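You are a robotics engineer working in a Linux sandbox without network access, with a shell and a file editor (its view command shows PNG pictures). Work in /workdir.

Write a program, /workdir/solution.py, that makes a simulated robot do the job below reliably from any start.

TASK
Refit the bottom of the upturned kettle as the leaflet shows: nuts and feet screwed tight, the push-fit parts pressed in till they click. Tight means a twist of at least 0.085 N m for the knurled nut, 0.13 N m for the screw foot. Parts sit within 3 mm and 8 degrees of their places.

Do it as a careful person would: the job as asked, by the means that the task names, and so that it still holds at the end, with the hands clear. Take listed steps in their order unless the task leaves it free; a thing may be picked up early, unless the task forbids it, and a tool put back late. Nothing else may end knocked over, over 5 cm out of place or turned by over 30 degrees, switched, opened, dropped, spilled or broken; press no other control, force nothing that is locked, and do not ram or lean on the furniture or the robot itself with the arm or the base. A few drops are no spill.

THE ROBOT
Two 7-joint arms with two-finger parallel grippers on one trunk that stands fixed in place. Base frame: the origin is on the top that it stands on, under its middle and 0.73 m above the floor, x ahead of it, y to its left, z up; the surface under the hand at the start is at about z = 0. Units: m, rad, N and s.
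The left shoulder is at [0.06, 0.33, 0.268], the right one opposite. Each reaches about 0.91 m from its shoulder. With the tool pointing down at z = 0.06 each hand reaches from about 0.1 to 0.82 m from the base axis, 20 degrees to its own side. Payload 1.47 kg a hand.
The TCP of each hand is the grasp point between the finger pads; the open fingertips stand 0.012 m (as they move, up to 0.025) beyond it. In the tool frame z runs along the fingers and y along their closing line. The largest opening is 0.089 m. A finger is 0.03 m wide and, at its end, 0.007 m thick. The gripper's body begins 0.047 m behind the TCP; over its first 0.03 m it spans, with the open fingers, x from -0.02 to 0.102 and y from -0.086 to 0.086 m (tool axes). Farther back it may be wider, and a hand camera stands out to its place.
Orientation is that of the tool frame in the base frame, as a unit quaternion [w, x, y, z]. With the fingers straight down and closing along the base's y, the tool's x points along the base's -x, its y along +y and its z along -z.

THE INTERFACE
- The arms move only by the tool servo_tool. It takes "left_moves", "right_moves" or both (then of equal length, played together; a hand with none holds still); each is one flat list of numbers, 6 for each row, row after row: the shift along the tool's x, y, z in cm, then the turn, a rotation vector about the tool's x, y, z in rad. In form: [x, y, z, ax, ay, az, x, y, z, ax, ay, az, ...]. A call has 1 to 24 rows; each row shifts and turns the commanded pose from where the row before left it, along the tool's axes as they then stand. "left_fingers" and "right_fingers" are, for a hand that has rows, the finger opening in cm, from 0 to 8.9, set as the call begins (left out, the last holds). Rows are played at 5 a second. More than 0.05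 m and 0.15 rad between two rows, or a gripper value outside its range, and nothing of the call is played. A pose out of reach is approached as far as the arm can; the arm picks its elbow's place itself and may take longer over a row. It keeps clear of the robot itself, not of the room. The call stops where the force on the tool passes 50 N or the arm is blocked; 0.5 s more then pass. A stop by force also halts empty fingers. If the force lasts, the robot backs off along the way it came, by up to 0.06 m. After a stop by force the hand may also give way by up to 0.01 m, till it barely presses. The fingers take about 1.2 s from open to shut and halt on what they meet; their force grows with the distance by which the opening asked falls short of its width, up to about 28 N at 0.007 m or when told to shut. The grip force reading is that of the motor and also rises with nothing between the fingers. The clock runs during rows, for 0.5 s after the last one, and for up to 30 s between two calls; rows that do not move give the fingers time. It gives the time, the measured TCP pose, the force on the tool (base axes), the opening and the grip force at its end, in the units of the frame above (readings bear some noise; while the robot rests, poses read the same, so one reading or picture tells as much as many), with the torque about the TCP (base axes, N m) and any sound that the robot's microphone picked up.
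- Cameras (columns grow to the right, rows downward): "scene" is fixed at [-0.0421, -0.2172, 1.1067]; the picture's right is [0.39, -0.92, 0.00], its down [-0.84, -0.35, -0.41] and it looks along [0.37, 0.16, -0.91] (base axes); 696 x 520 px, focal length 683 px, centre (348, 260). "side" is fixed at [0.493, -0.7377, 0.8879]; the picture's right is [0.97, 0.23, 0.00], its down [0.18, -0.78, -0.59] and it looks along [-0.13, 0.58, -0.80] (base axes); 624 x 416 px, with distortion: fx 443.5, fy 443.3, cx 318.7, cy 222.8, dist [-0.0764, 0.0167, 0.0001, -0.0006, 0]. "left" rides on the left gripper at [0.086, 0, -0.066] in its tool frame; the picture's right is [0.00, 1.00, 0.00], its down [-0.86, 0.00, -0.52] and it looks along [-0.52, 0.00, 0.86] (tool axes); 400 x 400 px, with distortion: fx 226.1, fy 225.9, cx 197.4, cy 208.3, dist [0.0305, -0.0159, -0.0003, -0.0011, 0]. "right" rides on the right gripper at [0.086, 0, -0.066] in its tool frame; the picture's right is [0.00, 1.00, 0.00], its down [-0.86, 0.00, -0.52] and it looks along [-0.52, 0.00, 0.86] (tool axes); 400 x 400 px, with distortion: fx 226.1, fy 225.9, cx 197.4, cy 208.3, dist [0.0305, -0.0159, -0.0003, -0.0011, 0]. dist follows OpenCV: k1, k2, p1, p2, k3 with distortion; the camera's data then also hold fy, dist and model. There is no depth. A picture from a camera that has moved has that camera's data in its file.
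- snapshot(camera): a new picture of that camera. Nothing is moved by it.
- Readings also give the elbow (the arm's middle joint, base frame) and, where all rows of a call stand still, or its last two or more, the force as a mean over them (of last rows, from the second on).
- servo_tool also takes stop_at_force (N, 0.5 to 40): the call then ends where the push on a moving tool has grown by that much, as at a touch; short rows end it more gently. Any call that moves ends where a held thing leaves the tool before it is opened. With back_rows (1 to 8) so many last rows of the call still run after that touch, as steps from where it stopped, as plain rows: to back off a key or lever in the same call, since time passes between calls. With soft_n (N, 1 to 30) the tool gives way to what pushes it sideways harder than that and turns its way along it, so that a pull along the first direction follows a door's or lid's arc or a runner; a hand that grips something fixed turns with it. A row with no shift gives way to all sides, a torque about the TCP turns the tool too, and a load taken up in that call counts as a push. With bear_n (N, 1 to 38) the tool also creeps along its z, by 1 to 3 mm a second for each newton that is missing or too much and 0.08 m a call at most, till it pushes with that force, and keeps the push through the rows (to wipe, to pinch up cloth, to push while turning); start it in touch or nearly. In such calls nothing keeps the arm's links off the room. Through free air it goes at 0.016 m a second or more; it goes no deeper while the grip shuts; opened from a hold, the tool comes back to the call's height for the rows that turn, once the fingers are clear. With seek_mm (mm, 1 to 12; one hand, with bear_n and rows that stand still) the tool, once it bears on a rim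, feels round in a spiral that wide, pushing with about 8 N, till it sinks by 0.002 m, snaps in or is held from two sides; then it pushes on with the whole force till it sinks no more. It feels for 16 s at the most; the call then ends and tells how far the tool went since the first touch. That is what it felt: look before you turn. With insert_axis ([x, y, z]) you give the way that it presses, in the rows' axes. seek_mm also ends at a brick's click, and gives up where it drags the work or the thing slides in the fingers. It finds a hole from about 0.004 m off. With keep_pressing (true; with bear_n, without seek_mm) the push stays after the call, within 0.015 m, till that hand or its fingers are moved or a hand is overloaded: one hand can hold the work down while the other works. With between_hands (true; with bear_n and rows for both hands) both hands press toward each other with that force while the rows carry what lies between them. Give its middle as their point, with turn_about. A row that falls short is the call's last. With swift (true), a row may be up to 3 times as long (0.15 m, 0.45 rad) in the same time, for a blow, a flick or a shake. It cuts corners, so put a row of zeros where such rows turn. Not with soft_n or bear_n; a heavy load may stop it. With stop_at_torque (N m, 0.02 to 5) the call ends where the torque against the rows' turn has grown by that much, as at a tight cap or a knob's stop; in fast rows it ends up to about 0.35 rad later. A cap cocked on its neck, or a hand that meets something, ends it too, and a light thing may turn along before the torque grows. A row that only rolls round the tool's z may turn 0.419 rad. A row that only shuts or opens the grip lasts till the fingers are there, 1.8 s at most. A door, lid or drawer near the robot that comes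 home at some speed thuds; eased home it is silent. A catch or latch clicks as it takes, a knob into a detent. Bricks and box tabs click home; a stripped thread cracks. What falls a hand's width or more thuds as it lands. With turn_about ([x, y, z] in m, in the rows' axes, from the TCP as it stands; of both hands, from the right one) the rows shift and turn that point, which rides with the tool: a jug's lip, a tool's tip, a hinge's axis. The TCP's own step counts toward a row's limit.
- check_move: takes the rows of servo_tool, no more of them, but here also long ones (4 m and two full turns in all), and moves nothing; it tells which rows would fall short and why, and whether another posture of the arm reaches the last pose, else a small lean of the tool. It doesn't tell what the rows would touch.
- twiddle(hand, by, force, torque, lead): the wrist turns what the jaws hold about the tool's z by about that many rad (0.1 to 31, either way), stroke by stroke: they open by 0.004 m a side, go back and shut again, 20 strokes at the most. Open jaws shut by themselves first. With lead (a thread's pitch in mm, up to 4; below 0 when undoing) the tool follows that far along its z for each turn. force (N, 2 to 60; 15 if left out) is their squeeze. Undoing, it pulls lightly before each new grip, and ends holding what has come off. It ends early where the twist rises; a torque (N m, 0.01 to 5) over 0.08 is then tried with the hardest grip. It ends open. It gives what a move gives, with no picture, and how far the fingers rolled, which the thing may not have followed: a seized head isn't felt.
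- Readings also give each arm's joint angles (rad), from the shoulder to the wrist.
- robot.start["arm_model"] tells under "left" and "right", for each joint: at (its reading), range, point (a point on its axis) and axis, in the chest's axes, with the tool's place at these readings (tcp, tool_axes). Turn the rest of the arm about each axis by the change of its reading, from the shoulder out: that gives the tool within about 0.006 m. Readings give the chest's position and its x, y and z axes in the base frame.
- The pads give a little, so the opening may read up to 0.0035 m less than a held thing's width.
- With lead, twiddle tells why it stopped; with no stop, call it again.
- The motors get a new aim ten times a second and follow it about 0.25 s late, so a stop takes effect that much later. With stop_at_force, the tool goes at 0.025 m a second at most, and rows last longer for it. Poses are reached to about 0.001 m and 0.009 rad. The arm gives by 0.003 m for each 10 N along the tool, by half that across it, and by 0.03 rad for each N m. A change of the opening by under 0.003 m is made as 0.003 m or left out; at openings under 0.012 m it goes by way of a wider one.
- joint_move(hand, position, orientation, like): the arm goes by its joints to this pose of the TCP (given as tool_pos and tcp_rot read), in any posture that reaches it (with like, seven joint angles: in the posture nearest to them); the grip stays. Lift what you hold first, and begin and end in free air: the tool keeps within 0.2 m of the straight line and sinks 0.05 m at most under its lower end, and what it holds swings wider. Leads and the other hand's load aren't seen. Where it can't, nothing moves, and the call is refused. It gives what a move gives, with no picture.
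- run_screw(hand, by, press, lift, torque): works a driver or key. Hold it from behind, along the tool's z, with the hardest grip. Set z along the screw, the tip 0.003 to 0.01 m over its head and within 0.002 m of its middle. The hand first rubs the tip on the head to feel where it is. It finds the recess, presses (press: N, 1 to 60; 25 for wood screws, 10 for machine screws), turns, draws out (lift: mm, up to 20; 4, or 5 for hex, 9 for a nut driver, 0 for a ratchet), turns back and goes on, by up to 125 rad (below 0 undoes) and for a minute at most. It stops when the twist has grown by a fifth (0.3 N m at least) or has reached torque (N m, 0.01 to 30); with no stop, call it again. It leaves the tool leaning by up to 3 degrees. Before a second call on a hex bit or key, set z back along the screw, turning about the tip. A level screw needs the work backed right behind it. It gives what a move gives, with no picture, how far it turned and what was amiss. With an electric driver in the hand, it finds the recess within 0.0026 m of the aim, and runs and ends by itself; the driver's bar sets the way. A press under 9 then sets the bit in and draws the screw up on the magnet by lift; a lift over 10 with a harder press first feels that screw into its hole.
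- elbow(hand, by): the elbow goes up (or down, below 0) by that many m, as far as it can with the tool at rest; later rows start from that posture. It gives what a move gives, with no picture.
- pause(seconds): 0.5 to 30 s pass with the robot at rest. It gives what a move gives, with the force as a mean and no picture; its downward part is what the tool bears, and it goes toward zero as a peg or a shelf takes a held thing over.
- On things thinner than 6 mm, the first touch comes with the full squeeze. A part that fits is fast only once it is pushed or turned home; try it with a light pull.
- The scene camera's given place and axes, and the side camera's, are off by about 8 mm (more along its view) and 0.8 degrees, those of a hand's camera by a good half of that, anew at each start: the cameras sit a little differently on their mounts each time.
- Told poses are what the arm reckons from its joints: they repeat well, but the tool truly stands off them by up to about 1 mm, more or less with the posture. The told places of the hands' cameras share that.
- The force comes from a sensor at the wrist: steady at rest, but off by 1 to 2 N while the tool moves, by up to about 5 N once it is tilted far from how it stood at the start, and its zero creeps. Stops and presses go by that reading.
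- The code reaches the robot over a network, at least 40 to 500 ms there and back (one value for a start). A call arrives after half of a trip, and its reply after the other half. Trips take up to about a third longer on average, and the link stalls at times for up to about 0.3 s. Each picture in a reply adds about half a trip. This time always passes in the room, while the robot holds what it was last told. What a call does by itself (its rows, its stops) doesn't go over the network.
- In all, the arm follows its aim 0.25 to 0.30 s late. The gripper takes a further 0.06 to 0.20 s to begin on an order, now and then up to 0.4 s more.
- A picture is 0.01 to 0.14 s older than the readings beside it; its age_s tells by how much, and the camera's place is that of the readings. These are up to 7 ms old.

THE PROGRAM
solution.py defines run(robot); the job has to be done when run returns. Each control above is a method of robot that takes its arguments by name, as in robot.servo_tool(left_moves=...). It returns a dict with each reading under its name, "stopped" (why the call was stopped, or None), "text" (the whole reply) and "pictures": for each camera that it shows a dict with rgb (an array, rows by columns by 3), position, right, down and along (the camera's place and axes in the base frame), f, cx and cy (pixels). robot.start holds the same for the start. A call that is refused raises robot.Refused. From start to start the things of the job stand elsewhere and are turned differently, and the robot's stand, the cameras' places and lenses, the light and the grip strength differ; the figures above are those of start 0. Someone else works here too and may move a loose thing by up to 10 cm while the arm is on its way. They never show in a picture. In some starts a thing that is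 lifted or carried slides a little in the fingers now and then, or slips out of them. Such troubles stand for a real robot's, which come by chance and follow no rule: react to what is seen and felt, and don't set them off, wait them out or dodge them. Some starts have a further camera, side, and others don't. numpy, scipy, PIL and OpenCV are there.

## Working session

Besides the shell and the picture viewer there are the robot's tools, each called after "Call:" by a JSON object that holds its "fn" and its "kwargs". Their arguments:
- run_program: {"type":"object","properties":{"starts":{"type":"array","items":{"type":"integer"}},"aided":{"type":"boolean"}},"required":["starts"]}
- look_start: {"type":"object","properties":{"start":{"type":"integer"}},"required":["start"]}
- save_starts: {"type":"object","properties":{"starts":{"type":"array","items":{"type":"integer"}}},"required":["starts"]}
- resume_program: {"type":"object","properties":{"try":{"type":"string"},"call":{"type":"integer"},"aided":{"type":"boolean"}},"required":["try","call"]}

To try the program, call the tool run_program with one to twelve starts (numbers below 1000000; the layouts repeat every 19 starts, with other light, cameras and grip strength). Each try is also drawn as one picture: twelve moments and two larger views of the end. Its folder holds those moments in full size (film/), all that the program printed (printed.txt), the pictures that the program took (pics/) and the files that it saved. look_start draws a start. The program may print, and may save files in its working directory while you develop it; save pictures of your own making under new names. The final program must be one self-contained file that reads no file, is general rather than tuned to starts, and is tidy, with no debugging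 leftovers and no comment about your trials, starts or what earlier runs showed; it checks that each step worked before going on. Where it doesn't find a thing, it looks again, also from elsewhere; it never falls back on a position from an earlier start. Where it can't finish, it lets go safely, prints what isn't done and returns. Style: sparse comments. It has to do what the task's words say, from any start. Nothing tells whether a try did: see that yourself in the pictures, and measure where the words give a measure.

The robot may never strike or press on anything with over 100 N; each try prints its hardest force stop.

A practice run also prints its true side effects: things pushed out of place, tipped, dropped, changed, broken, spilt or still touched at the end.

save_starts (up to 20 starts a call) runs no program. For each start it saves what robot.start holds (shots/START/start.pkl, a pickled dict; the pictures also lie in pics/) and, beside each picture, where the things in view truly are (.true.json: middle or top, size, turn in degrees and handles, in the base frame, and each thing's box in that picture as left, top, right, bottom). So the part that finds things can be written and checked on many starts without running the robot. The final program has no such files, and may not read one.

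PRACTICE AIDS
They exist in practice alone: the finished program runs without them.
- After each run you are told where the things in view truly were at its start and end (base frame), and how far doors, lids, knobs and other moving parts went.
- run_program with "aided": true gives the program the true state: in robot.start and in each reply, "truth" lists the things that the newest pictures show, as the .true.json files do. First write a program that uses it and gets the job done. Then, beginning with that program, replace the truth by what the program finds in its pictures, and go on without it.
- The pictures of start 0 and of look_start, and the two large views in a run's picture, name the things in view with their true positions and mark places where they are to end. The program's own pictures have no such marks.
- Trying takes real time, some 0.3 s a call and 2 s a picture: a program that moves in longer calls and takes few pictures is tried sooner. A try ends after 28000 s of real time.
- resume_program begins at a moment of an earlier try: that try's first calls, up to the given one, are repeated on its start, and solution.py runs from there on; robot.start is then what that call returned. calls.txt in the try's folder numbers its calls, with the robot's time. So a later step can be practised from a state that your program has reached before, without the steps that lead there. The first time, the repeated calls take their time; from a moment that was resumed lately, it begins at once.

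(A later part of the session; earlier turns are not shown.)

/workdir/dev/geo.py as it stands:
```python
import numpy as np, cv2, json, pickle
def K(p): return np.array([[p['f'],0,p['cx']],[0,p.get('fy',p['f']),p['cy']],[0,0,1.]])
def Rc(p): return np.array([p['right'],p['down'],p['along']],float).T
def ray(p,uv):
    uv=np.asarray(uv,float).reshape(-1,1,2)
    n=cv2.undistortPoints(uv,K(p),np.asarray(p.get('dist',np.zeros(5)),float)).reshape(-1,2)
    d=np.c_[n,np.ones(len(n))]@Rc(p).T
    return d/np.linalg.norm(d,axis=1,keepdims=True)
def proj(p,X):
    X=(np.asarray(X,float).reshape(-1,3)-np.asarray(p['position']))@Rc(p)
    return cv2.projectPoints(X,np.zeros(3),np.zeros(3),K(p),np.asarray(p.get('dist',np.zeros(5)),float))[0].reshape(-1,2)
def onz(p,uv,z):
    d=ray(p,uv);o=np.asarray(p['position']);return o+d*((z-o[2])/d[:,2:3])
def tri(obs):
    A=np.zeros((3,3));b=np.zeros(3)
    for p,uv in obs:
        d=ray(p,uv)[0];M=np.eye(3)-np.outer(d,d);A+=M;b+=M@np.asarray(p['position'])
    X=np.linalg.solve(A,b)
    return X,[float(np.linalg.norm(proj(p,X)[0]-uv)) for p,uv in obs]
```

View /tmp/a.png

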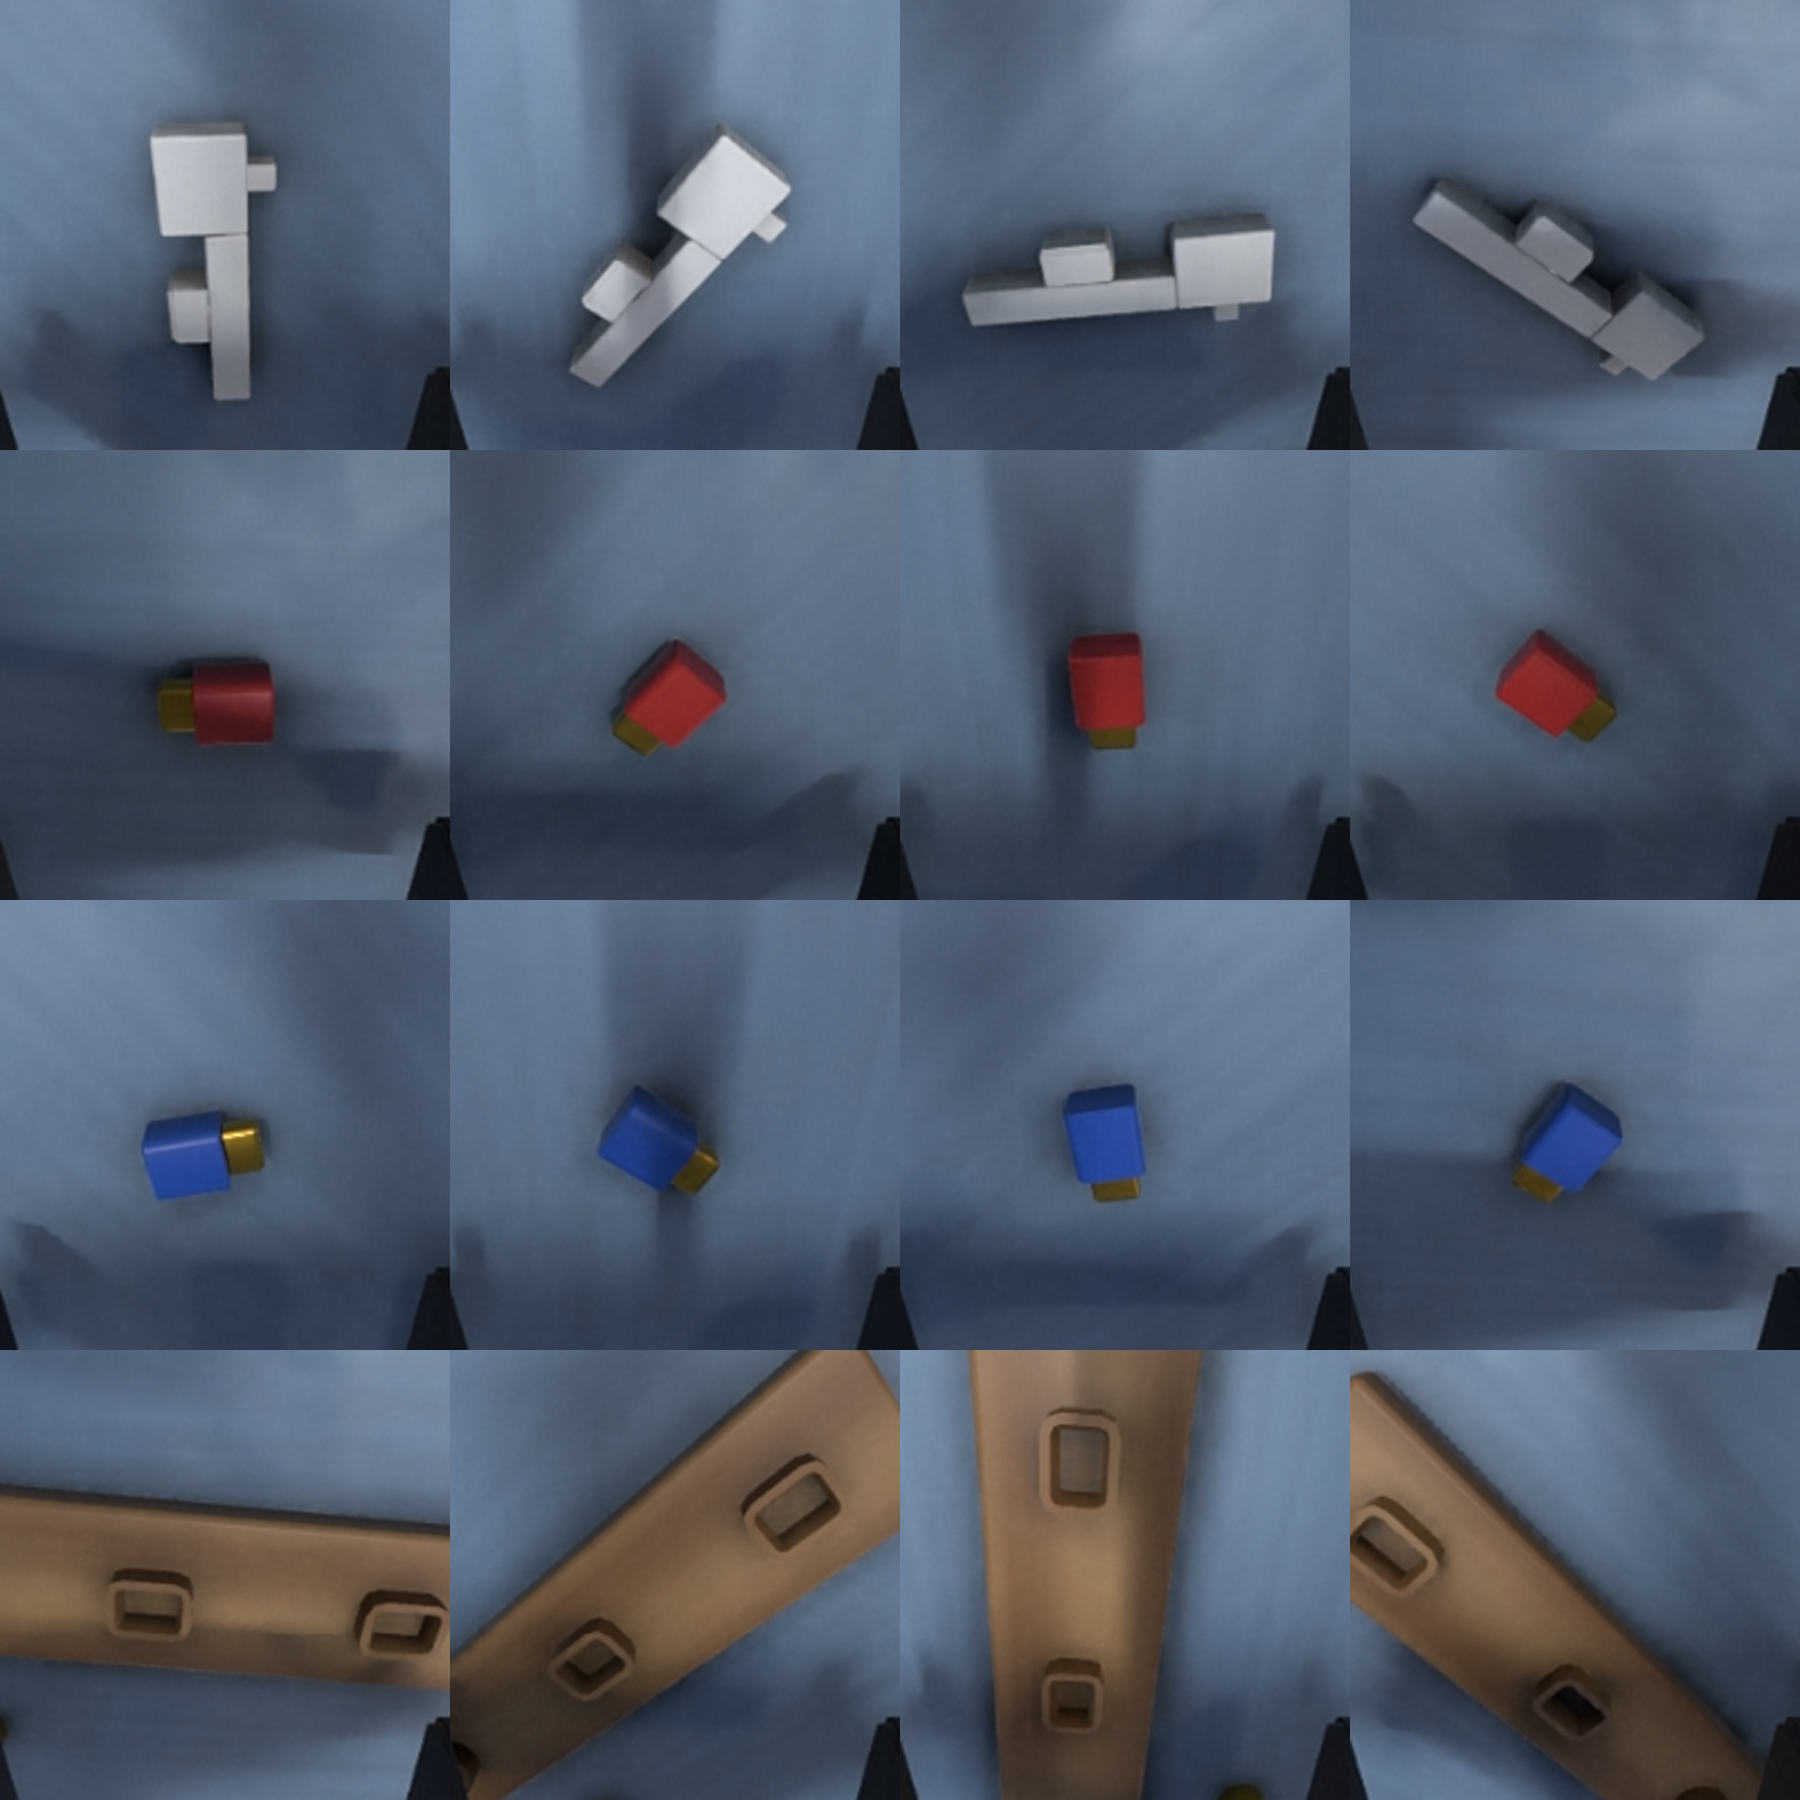

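View /tmp/b.png

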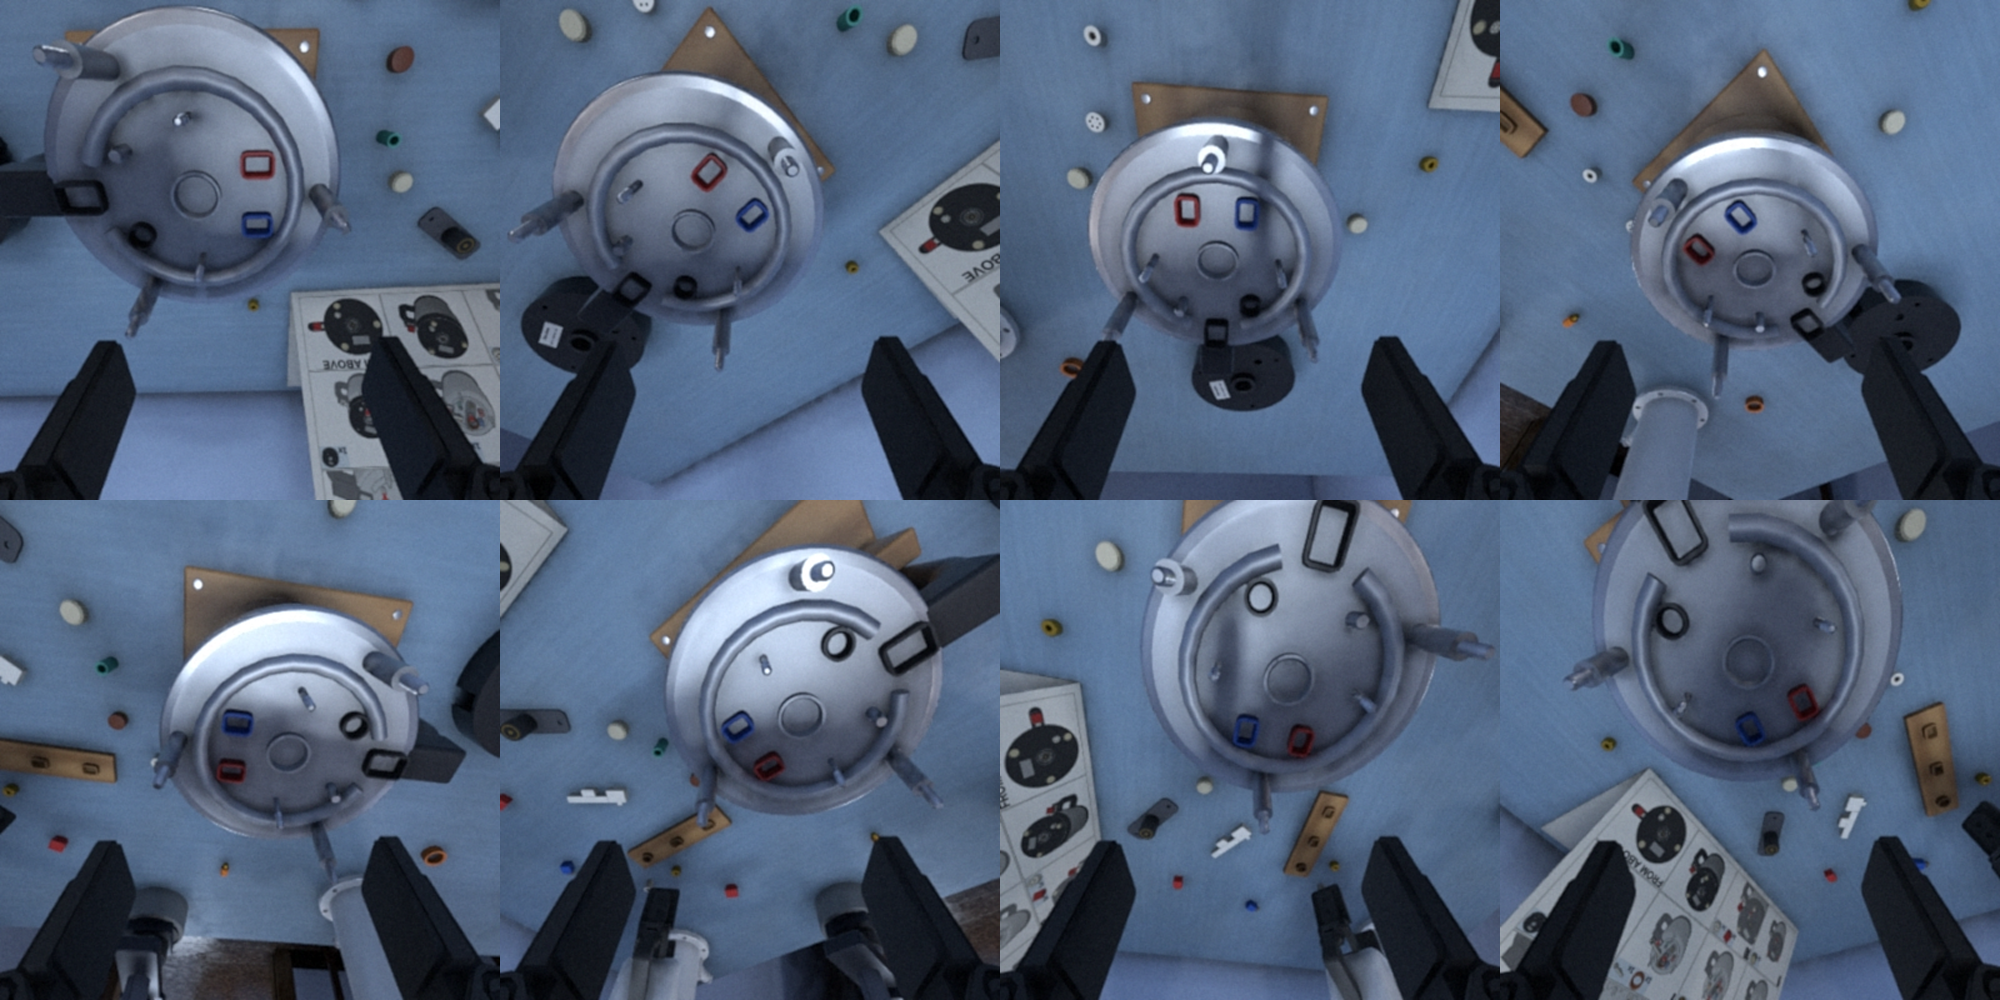

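```bash
cd /workdir/dev && python3 -c "
from geo import *
# top-down rectification of the table plane from the best fixed camera
ims=[]
for i in range(19):
    s=pickle.load(open(f'../shots/{i}/start.pkl','rb'))
    print(i,s['left_tool_pos'],s['left_elbow'],s['left_joint angles'],s['right_tool_pos'],s['pictures']['side']['position'], s['pictures']['left']['f'],s['pictures']['right']['f'])
    P=s['pictures']; p=max((P['scene'],P['side']),key=lambda p:-p['along'][2])
    r=0.0028
    xs=np.arange(0.9,-0.15,-r); ys=np.arange(0.62,-0.62,-r)
    X,Y=np.meshgrid(xs,ys,indexing='ij')
    uv=proj(p,np.c_[X.ravel(),Y.ravel(),0*X.ravel()]).reshape(*X.shape,2).astype(np.float32)
    im=cv2.remap(p['rgb'][:,:,::-1].copy(),uv[...,0],uv[...,1],cv2.INTER_LINEAR)
    im=np.clip(im*(130/np.median(im[100:300,100:350])),0,255).astype(np.uint8)
    for y in (0.5,0,-0.5): cv2.line(im,(int((0.62-y)/r),0),(int((0.62-y)/r),999),(0,255,255),1)
    for x in (0.75,0): cv2.line(im,(0,int((0.9-x)/r)),(999,int((0.9-x)/r)),(0,255,255),1)
    for t in json.load(open(f'../shots/{i}/pics/000_scene.true.json'))['things']:
        cv2.circle(im,(int((0.62-t['centre'][1])/r),int((0.9-t['centre'][0])/r)),6,(255,0,255),1)
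    cv2.putText(im,str(i),(5,20),0,0.7,(255,255,255),2)
    ims.append(im)
ims.append(ims[0]*0)
cv2.imwrite('/tmp/a.png',np.vstack([np.hstack(ims[k:k+4]) for k in range(0,20,4)]))
"
```

```text
0 [0.3381, 0.1974, 0.3464] [-0.0411, 0.386, 0.542] [0.49, -0.576, -0.033, 2.224, -0.017, 1.494, -2.677] [0.361, -0.1517, 0.3563] [ 0.493  -0.7377  0.8879] 226.1 226.1
1 [0.372, 0.1219, 0.3309] [0.036, 0.3848, 0.56] [0.925, -0.368, -0.278, 2.096, -0.099, 1.401, -2.459] [0.3348, -0.2035, 0.383] [ 0.59   -0.9956  0.3974] 226.1 226.1
2 [0.3763, 0.2694, 0.3445] [-0.006, 0.448, 0.5331] [0.88, -0.623, -0.485, 2.187, -0.278, 1.524, -2.653] [0.3183, -0.037, 0.3996] [-0.0519  0.217   1.1246] 226.1 226.1
3 [0.3247, 0.2187, 0.3881] [-0.022, 0.4411, 0.5321] [0.829, -0.651, -0.271, 2.124, -0.164, 1.648, -2.543] [0.3803, -0.0926, 0.3703] [ 0.2772 -1.0365  1.0973] 226.1 226.1
4 [0.3703, 0.1279, 0.4239] [0.0409, 0.3731, 0.5621] [0.888, -0.325, -0.239, 1.794, -0.075, 1.663, -2.487] [0.3501, -0.1765, 0.3585] [-0.0688  0.0327  1.1395] 226.1 226.1
5 [0.3507, 0.3019, 0.3344] [-0.0209, 0.493, 0.5029] [0.956, -0.805, -0.553, 2.276, -0.389, 1.59, -2.595] [0.3811, -0.0914, 0.4244] [ 0.4973 -0.777   0.833 ] 226.1 226.1
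6 [0.3155, 0.232, 0.4063] [-0.048, 0.4129, 0.533] [0.6, -0.649, -0.14, 2.086, -0.086, 1.7, -2.663] [0.3872, -0.059, 0.3381] [ 0.0363 -0.0953  1.2069] 226.1 226.1
7 [0.456, 0.0819, 0.373] [0.0969, 0.306, 0.562] [0.51, -0.028, 0.051, 1.658, 0.002, 1.51, -2.583] [0.3201, -0.2257, 0.4098] [-0.1571 -0.0759  1.1306] 226.1 226.1
8 [0.3442, 0.1872, 0.3811] [0.026, 0.4531, 0.537] [1.126, -0.599, -0.44, 2.075, -0.244, 1.618, -2.4] [0.3768, -0.1066, 0.4118] [-0.2387 -0.2941  1.0003] 226.1 226.1
9 [0.3524, 0.1709, 0.3877] [0.013, 0.4121, 0.5501] [0.895, -0.492, -0.281, 2.025, -0.131, 1.593, -2.499] [0.3779, -0.101, 0.386] [-0.0798 -0.0466  1.1264] 226.1 226.1
10 [0.3693, 0.2789, 0.3437] [-0.0151, 0.4519, 0.529] [0.848, -0.654, -0.473, 2.208, -0.281, 1.532, -2.669] [0.318, -0.0373, 0.3695] [-0.2414 -0.0658  1.4906] 226.1 226.1
11 [0.3468, 0.1829, 0.349] [0.0201, 0.4499, 0.538] [1.075, -0.593, -0.426, 2.173, -0.234, 1.522, -2.414] [0.3592, -0.1566, 0.4157] [-0.0388 -0.0994  1.4367] 226.1 226.1
12 [0.3702, 0.1283, 0.382] [0.037, 0.385, 0.5602] [0.932, -0.365, -0.278, 1.948, -0.098, 1.548, -2.468] [0.3555, -0.1649, 0.4172] [-0.0763 -0.3925  0.9417] 226.1 226.1
13 [0.4106, 0.2144, 0.3247] [0.0289, 0.406, 0.5541] [0.89, -0.428, -0.461, 2.131, -0.187, 1.4, -2.642] [0.3585, -0.1553, 0.3405] [ 0.4738 -0.7943  0.9247] 226.1 226.1
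14 [0.3432, 0.1885, 0.4032] [0.02, 0.4401, 0.5421] [1.049, -0.564, -0.384, 2.002, -0.204, 1.669, -2.445] [0.3768, -0.1057, 0.4291] [0.5231 0.0304 1.5215] 226.1 226.1
15 [0.3437, 0.361, 0.3913] [-0.03, 0.2, 0.52] [-0.824, -0.719, 0.426, 2.108, 0.278, 1.696, 2.683] [0.3917, 0.0229, 0.379] [0.1102 0.1894 1.1976] 226.1 226.1
16 [0.364, 0.1444, 0.3498] [0.0121, 0.382, 0.5571] [0.721, -0.415, -0.134, 2.093, -0.054, 1.461, -2.539] [0.3548, -0.1655, 0.4158] [-0.0938  0.0261  1.5072] 226.1 226.1
17 [0.3467, 0.1819, 0.3494] [-0.021, 0.393, 0.5479] [0.611, -0.527, -0.099, 2.18, -0.049, 1.487, -2.611] [0.3743, -0.1149, 0.3358] [ 0.5687 -0.6958  0.9369] 226.1 226.1
18 [0.3583, 0.1593, 0.3594] [0.0368, 0.4339, 0.5459] [1.134, -0.517, -0.452, 2.091, -0.215, 1.522, -2.398] [0.3442, -0.1876, 0.3659] [ 0.5984 -1.0615  0.9189] 226.1 226.1
```

View /tmp/a.png

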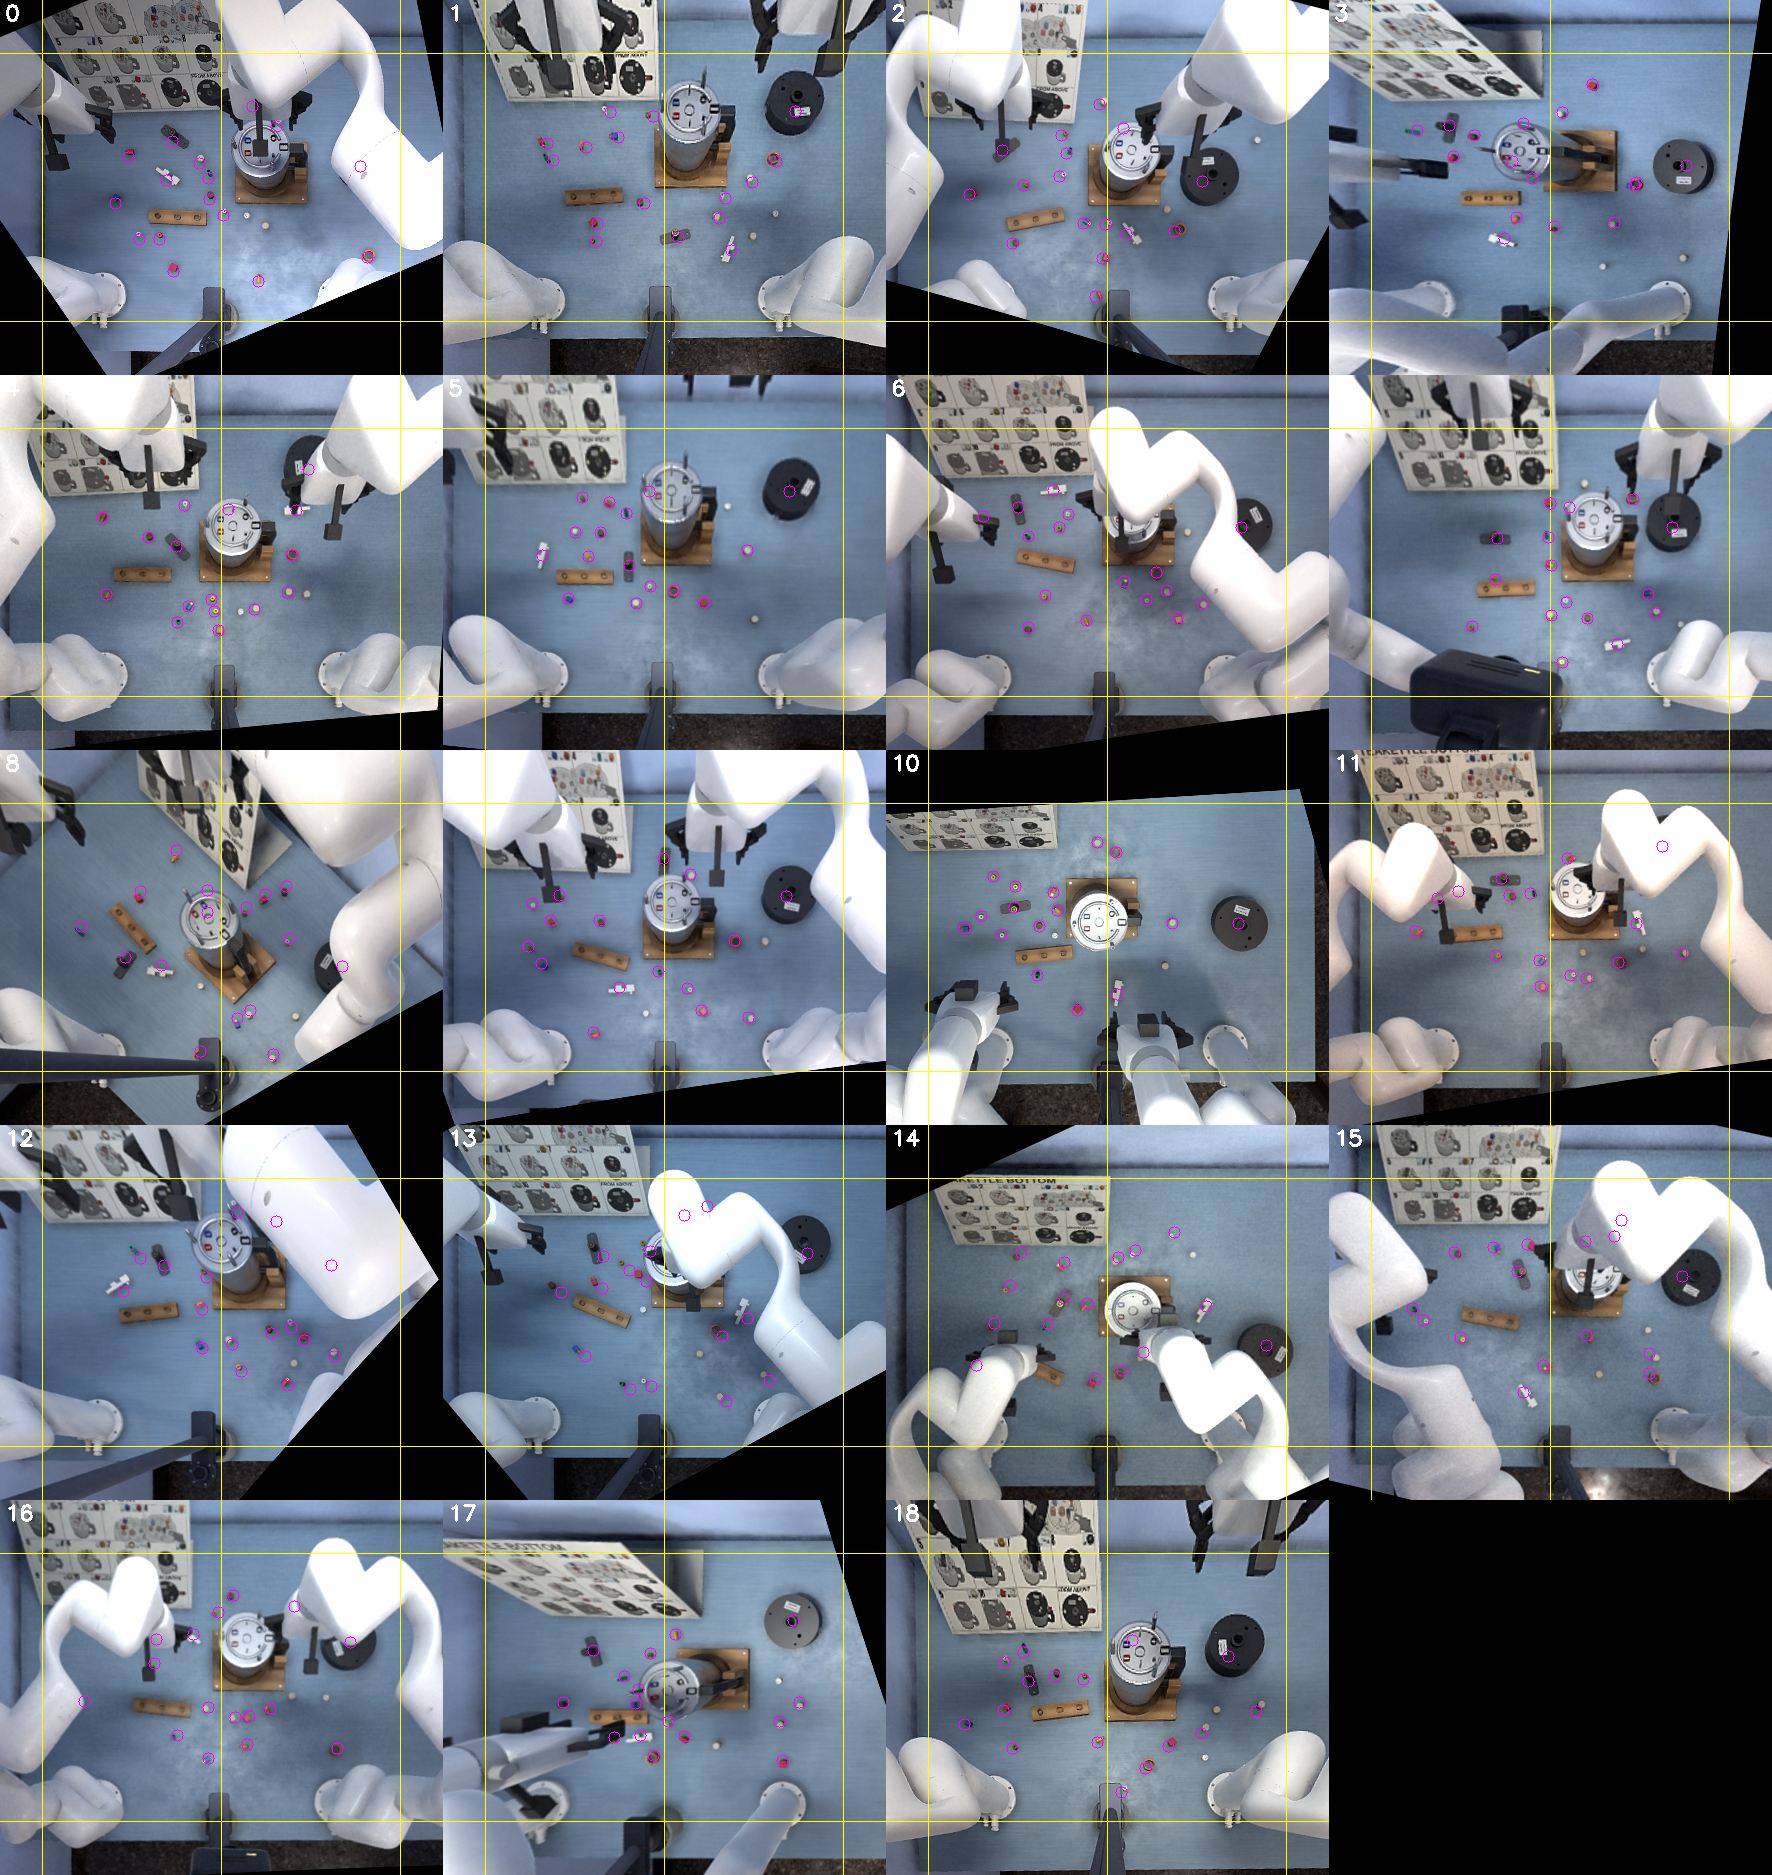

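Call:
{"fn": "save_starts", "kwargs": {"starts": [19,27,22,1008,5003]}}

```text
shots/19: start.pkl, pics/000_scene.true.json, pics/000_right.true.json, pics/000_left.true.json, pics/000_side.true.json
shots/27: start.pkl, pics/000_scene.true.json, pics/000_right.true.json, pics/000_left.true.json, pics/000_side.true.json
shots/22: start.pkl, pics/000_scene.true.json, pics/000_right.true.json, pics/000_left.true.json, pics/000_side.true.json
shots/1008: start.pkl, pics/000_scene.true.json, pics/000_right.true.json, pics/000_left.true.json, pics/000_side.true.json
shots/5003: start.pkl, pics/000_scene.true.json, pics/000_right.true.json, pics/000_left.true.json, pics/000_side.true.json
```

```bash
cd /workdir/dev && python3 -c "
from geo import *
for i in (0,19,8,27,3,22,1008%19,1008,5003%19,5003):
    s=pickle.load(open(f'../shots/{i}/start.pkl','rb'))
    t=json.load(open(f'../shots/{i}/pics/000_scene.true.json'))['things']
    print(i,s['left_tool_pos'],[o['centre'][:2] for o in t[:4]],list(s['pictures']),s['pictures']['scene']['position'],s['pictures']['left']['f'],s['pictures']['left']['dist'],s['pictures']['right']['cx'])
import numpy as np
print()
for i in range(19):
    t=json.load(open(f'../shots/{i}/pics/000_scene.true.json'))['things']
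    for o in t:
        c=np.array(o['centre'][:2]); dl=np.hypot(*(c-[.06,.33])); dr=np.hypot(*(c-[.06,-.33]))
        if not(0.28<dl<0.66 or 0.28<dr<0.66) or np.hypot(*c)<0.16 or o['tilt'] not in (0,90,91): print(i,o['name'],o['centre'],o['tilt'],round(dl,3),round(dr,3))
a=cv2.imread('../runs/003_start0/ket0.png')[0:280,10:290]; b=cv2.imread('../runs/003_start0/ket6.png')[0:280,100:380]
top=np.hstack([cv2.resize(x,None,fx=3.5,fy=3.5,interpolation=cv2.INTER_LANCZOS4) for x in (a,b)])
s=pickle.load(open('../shots/8/start.pkl','rb'))['pictures']
bot=np.hstack([cv2.resize(s[k]['rgb'][:,:,::-1],(w,500)) for k,w in (('side',750),('left',500),('right',500))]+[np.zeros((500,210,3),np.uint8)])
cv2.imwrite('/tmp/a.png',np.vstack([top,bot]))
"
```

```text
0 [0.3381, 0.1974, 0.3464] [[0.341, 0.034], [0.505, 0.136], [0.23, 0.23], [0.296, -0.007]] ['scene', 'right', 'left', 'side'] [-0.0421 -0.2172  1.1067] 226.1 [ 0.0305 -0.0159 -0.0003 -0.0011  0.    ] 197.4
19 [0.3541, 0.1673, 0.3451] [[0.341, 0.034], [0.505, 0.136], [0.23, 0.23], [0.296, -0.007]] ['scene', 'right', 'left', 'side'] [-0.0732 -0.1999  1.0968] 226.1 [ 0.0305 -0.0159 -0.0003 -0.0011  0.    ] 197.4
8 [0.3442, 0.1872, 0.3811] [[0.518, -0.183], [0.319, 0.27], [0.373, -0.191], [0.444, 0.04]] ['scene', 'right', 'left', 'side'] [-0.6344 -0.2258  0.4837] 226.1 [ 0.0305 -0.0159 -0.0003 -0.0011  0.    ] 197.4
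27 [0.3413, 0.1917, 0.3817] [[0.518, -0.183], [0.319, 0.27], [0.373, -0.191], [0.444, 0.04]] ['scene', 'right', 'left', 'side'] [0.0652 0.1798 1.2142] 226.1 [ 0.0305 -0.0159 -0.0003 -0.0011  0.    ] 197.4
3 [0.3247, 0.2187, 0.3881] [[0.522, 0.213], [0.549, 0.282], [0.448, 0.106], [0.553, 0.076]] ['scene', 'right', 'left', 'side'] [-0.1011 -0.8968  0.404 ] 226.1 [ 0.0305 -0.0159 -0.0003 -0.0011  0.    ] 197.4
22 [0.3737, 0.2741, 0.3671] [[0.522, 0.213], [0.549, 0.282], [0.448, 0.106], [0.553, 0.076]] ['scene', 'right', 'left', 'side'] [-0.027  -0.8889  0.547 ] 226.1 [ 0.0305 -0.0159 -0.0003 -0.0011  0.    ] 197.4
1 [0.372, 0.1219, 0.3309] [[0.329, 0.056], [0.235, -0.04], [0.345, -0.171], [0.584, 0.151]] ['scene', 'right', 'left', 'side'] [-0.0864 -0.0029  0.7842] 226.1 [ 0.0305 -0.0159 -0.0003 -0.0011  0.    ] 197.4
1008 [0.3775, 0.1022, 0.3551] [[0.329, 0.056], [0.235, -0.04], [0.345, -0.171], [0.584, 0.151]] ['scene', 'right', 'left', 'side'] [ 0.0024 -0.982   0.4367] 226.1 [ 0.0305 -0.0159 -0.0003 -0.0011  0.    ] 197.4
6 [0.3155, 0.232, 0.4063] [[0.192, 0.22], [0.528, 0.249], [0.272, -0.109], [0.51, 0.11]] ['scene', 'right', 'left', 'side'] [ 0.7058 -0.91    0.5264] 226.1 [ 0.0305 -0.0159 -0.0003 -0.0011  0.    ] 197.4
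5003 [0.3434, 0.1878, 0.4011] [[0.192, 0.22], [0.528, 0.249], [0.272, -0.109], [0.51, 0.11]] ['scene', 'right', 'left', 'side'] [ 0.5586 -0.9926  0.4353] 226.1 [ 0.0305 -0.0159 -0.0003 -0.0011  0.    ] 197.4

0 coupler seal [0.18, -0.408, 0.006] 0 0.748 0.143
0 blue link [0.329, 0.298, 0.006] 90 0.271 0.683
0 pilot light [0.111, -0.103, 0.006] 91 0.436 0.233
2 pilot light [0.071, 0.033, 0.006] 91 0.297 0.363
4 pilot light [0.285, 0.322, 0.006] 91 0.225 0.69
7 knurled nut [0.096, -0.033, 0.006] 0 0.365 0.299
7 pilot light [0.328, 0.155, 0.01] 123 0.32 0.554
8 coupler seal [0.056, 0.06, 0.006] 0 0.27 0.39
8 bottom cover [0.293, -0.339, 0.022] 0 0.708 0.233
8 blue link [0.147, -0.046, 0.006] 90 0.386 0.297
8 screw foot [0.047, -0.146, 0.007] 0 0.476 0.184
9 blue link [0.302, 0.344, 0.006] 90 0.242 0.716
11 screw foot [0.329, -0.367, 0.007] 0 0.747 0.272
12 screw foot [0.252, -0.316, 0.007] 0 0.674 0.193
14 bottom cover [0.283, -0.444, 0.022] 0 0.805 0.25
14 blue link [0.228, 0.367, 0.006] 90 0.172 0.717
16 coupler seal [0.204, -0.326, 0.006] 0 0.672 0.144
17 thermal cut-out [0.334, 0.282, 0.007] 0 0.278 0.671
17 blue link [0.33, 0.08, 0.011] 114 0.368 0.491
17 switch paddle [0.172, -0.33, 0.006] 0 0.669 0.112
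17 screw foot [0.28, -0.323, 0.007] 0 0.689 0.22
17 screw foot [0.333, -0.378, 0.007] 0 0.759 0.277
18 ceramic spacer [0.082, -0.04, 0.007] 0 0.371 0.291
18 red link [0.312, 0.291, 0.006] 90 0.255 0.67
18 blue link [0.271, 0.401, 0.006] 90 0.223 0.761
18 screw foot [0.307, -0.417, 0.007] 0 0.787 0.262
```

View /tmp/a.png

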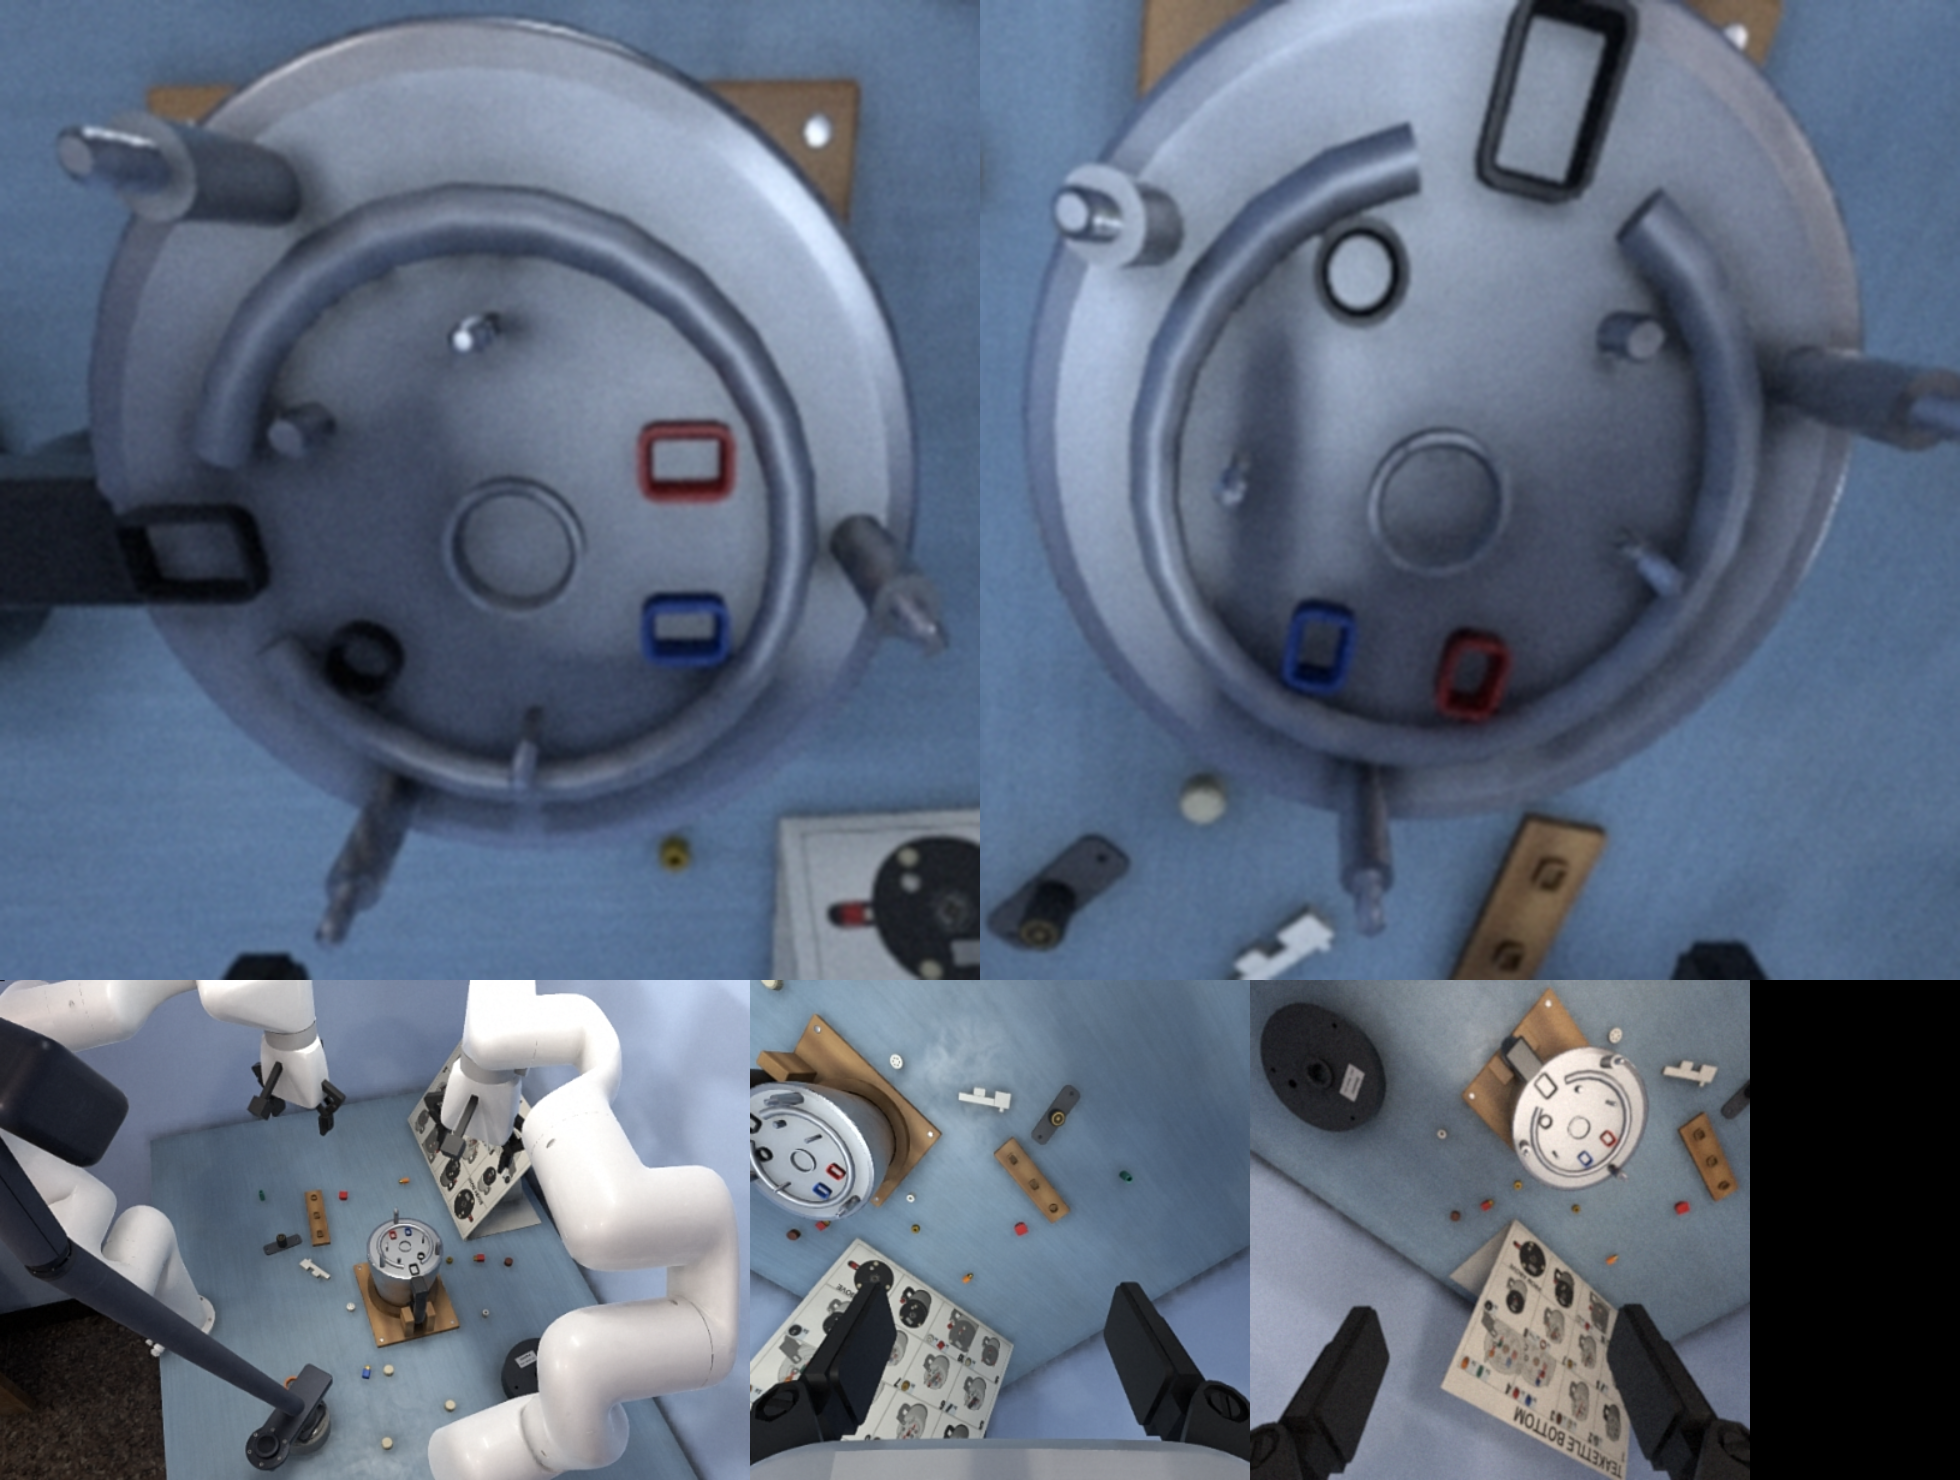

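```bash
cd /workdir
cd dev && cat > fit0.py <<'E'
from geo import *
from scipy.spatial.transform import Rotation as Rot
from scipy.optimize import least_squares
from scipy.ndimage import map_coordinates, gaussian_filter
def load(f):
    p=pickle.load(open(f,'rb')); return p
def tool(p,h):
    s=p['state']; q=s[h+'_tcp_rot']
    return np.array(s[h+'_tool_pos']),Rot.from_quat([*q[1:],q[0]]).as_matrix()
def corr(p,c):
    R=Rc(p); q=dict(p); R2=R@Rot.from_rotvec(c[3:]).as_matrix()
    q['position']=np.asarray(p['position'])+R@c[:3]; q['right'],q['down'],q['along']=R2.T
    return q
def blob(p,kind):
    im=gaussian_filter(p['rgb'].astype(float),(0.7,0.7,0))+8
    r,g,b=np.log(im).transpose(2,0,1)
    s=(r-g) if kind=='red' else (b-g)
    s=s-np.median(s)
    m=(s>0.3).astype(np.uint8)
    cs,_=cv2.findContours(m,cv2.RETR_EXTERNAL,cv2.CHAIN_APPROX_NONE)
    c=max(cs,key=lambda c:cv2.contourArea(cv2.convexHull(c)))
    M=cv2.moments(cv2.convexHull(c)); return np.array([M['m10']/M['m00'],M['m01']/M['m00']])
if __name__=='__main__':
    P=[load(f'../runs/003_start0/ket{j}.pkl') for j in range(8)]+[load(f'../runs/002_start0/ket{j}.pkl') for j in range(1,5)]
    for p in P[:3]:
        t,R=tool(p,'right'); print(R.T@(p['position']-t),(R.T@Rc(p)).round(4).tolist())
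    O=[[blob(p,k) for k in('red','blue')] for p in P]
    def res(x):
        return np.concatenate([(proj(corr(p,x[:6]),x[6:].reshape(2,3))-o).ravel() for p,o in zip(P,O)]+[x[:3]/0.02,x[3:6]/0.05])
    r=least_squares(res,np.r_[np.zeros(6),0.39,-0.11,0.16,0.42,-0.11,0.16],loss='soft_l1')
    print(r.x.round(4),res(r.x).round(1))
    pickle.dump(r.x,open('c0.pkl','wb'))
E
python3 fit0.py
```

```text
[ 0.08536603  0.00033397 -0.06707033] [[0.0002, -0.8558, -0.5172], [1.0, 0.0013, -0.0019], [0.0023, -0.5172, 0.8558]]
[ 8.52069030e-02 -8.43848603e-05 -6.69554819e-02] [[0.0027, -0.8551, -0.5184], [0.9999, 0.0026, 0.0011], [0.0004, -0.5184, 0.8551]]
[ 0.08527207  0.00045221 -0.06695199] [[0.0002, -0.8559, -0.5172], [1.0, -0.0009, 0.002], [-0.0021, -0.5172, 0.8559]]
[ 0.4884 -0.0175  0.0488  0.0056 -1.1816 -0.0023  0.2452  0.1366 -0.0295
  0.4358 -0.0785  0.05  ] [ 3.930e+01 -1.153e+02 -4.100e+00  6.800e+00 -9.000e-01 -9.000e+00
 -1.900e+00  7.400e+00  2.230e+01  1.600e+01 -2.700e+00  3.200e+00
 -2.920e+01  8.620e+01 -7.000e-01 -1.200e+00  1.000e-01 -1.686e+02
 -2.000e-01 -3.200e+00 -1.110e+01  2.341e+02  1.300e+00 -1.200e+00
  5.210e+01 -4.000e-01 -7.000e-01  1.500e+00 -5.000e-01  2.000e+00
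 -9.000e-01  5.700e+00 -4.810e+01  6.000e-01  7.500e+00 -6.500e+00
 -1.000e+00  2.000e-01  9.100e+00 -6.100e+00  3.230e+01 -4.000e-01
  1.470e+01 -1.140e+01  1.770e+01  5.680e+01  1.030e+01 -5.700e+00
  2.440e+01 -9.000e-01  2.400e+00  1.000e-01 -2.360e+01 -0.000e+00]
```

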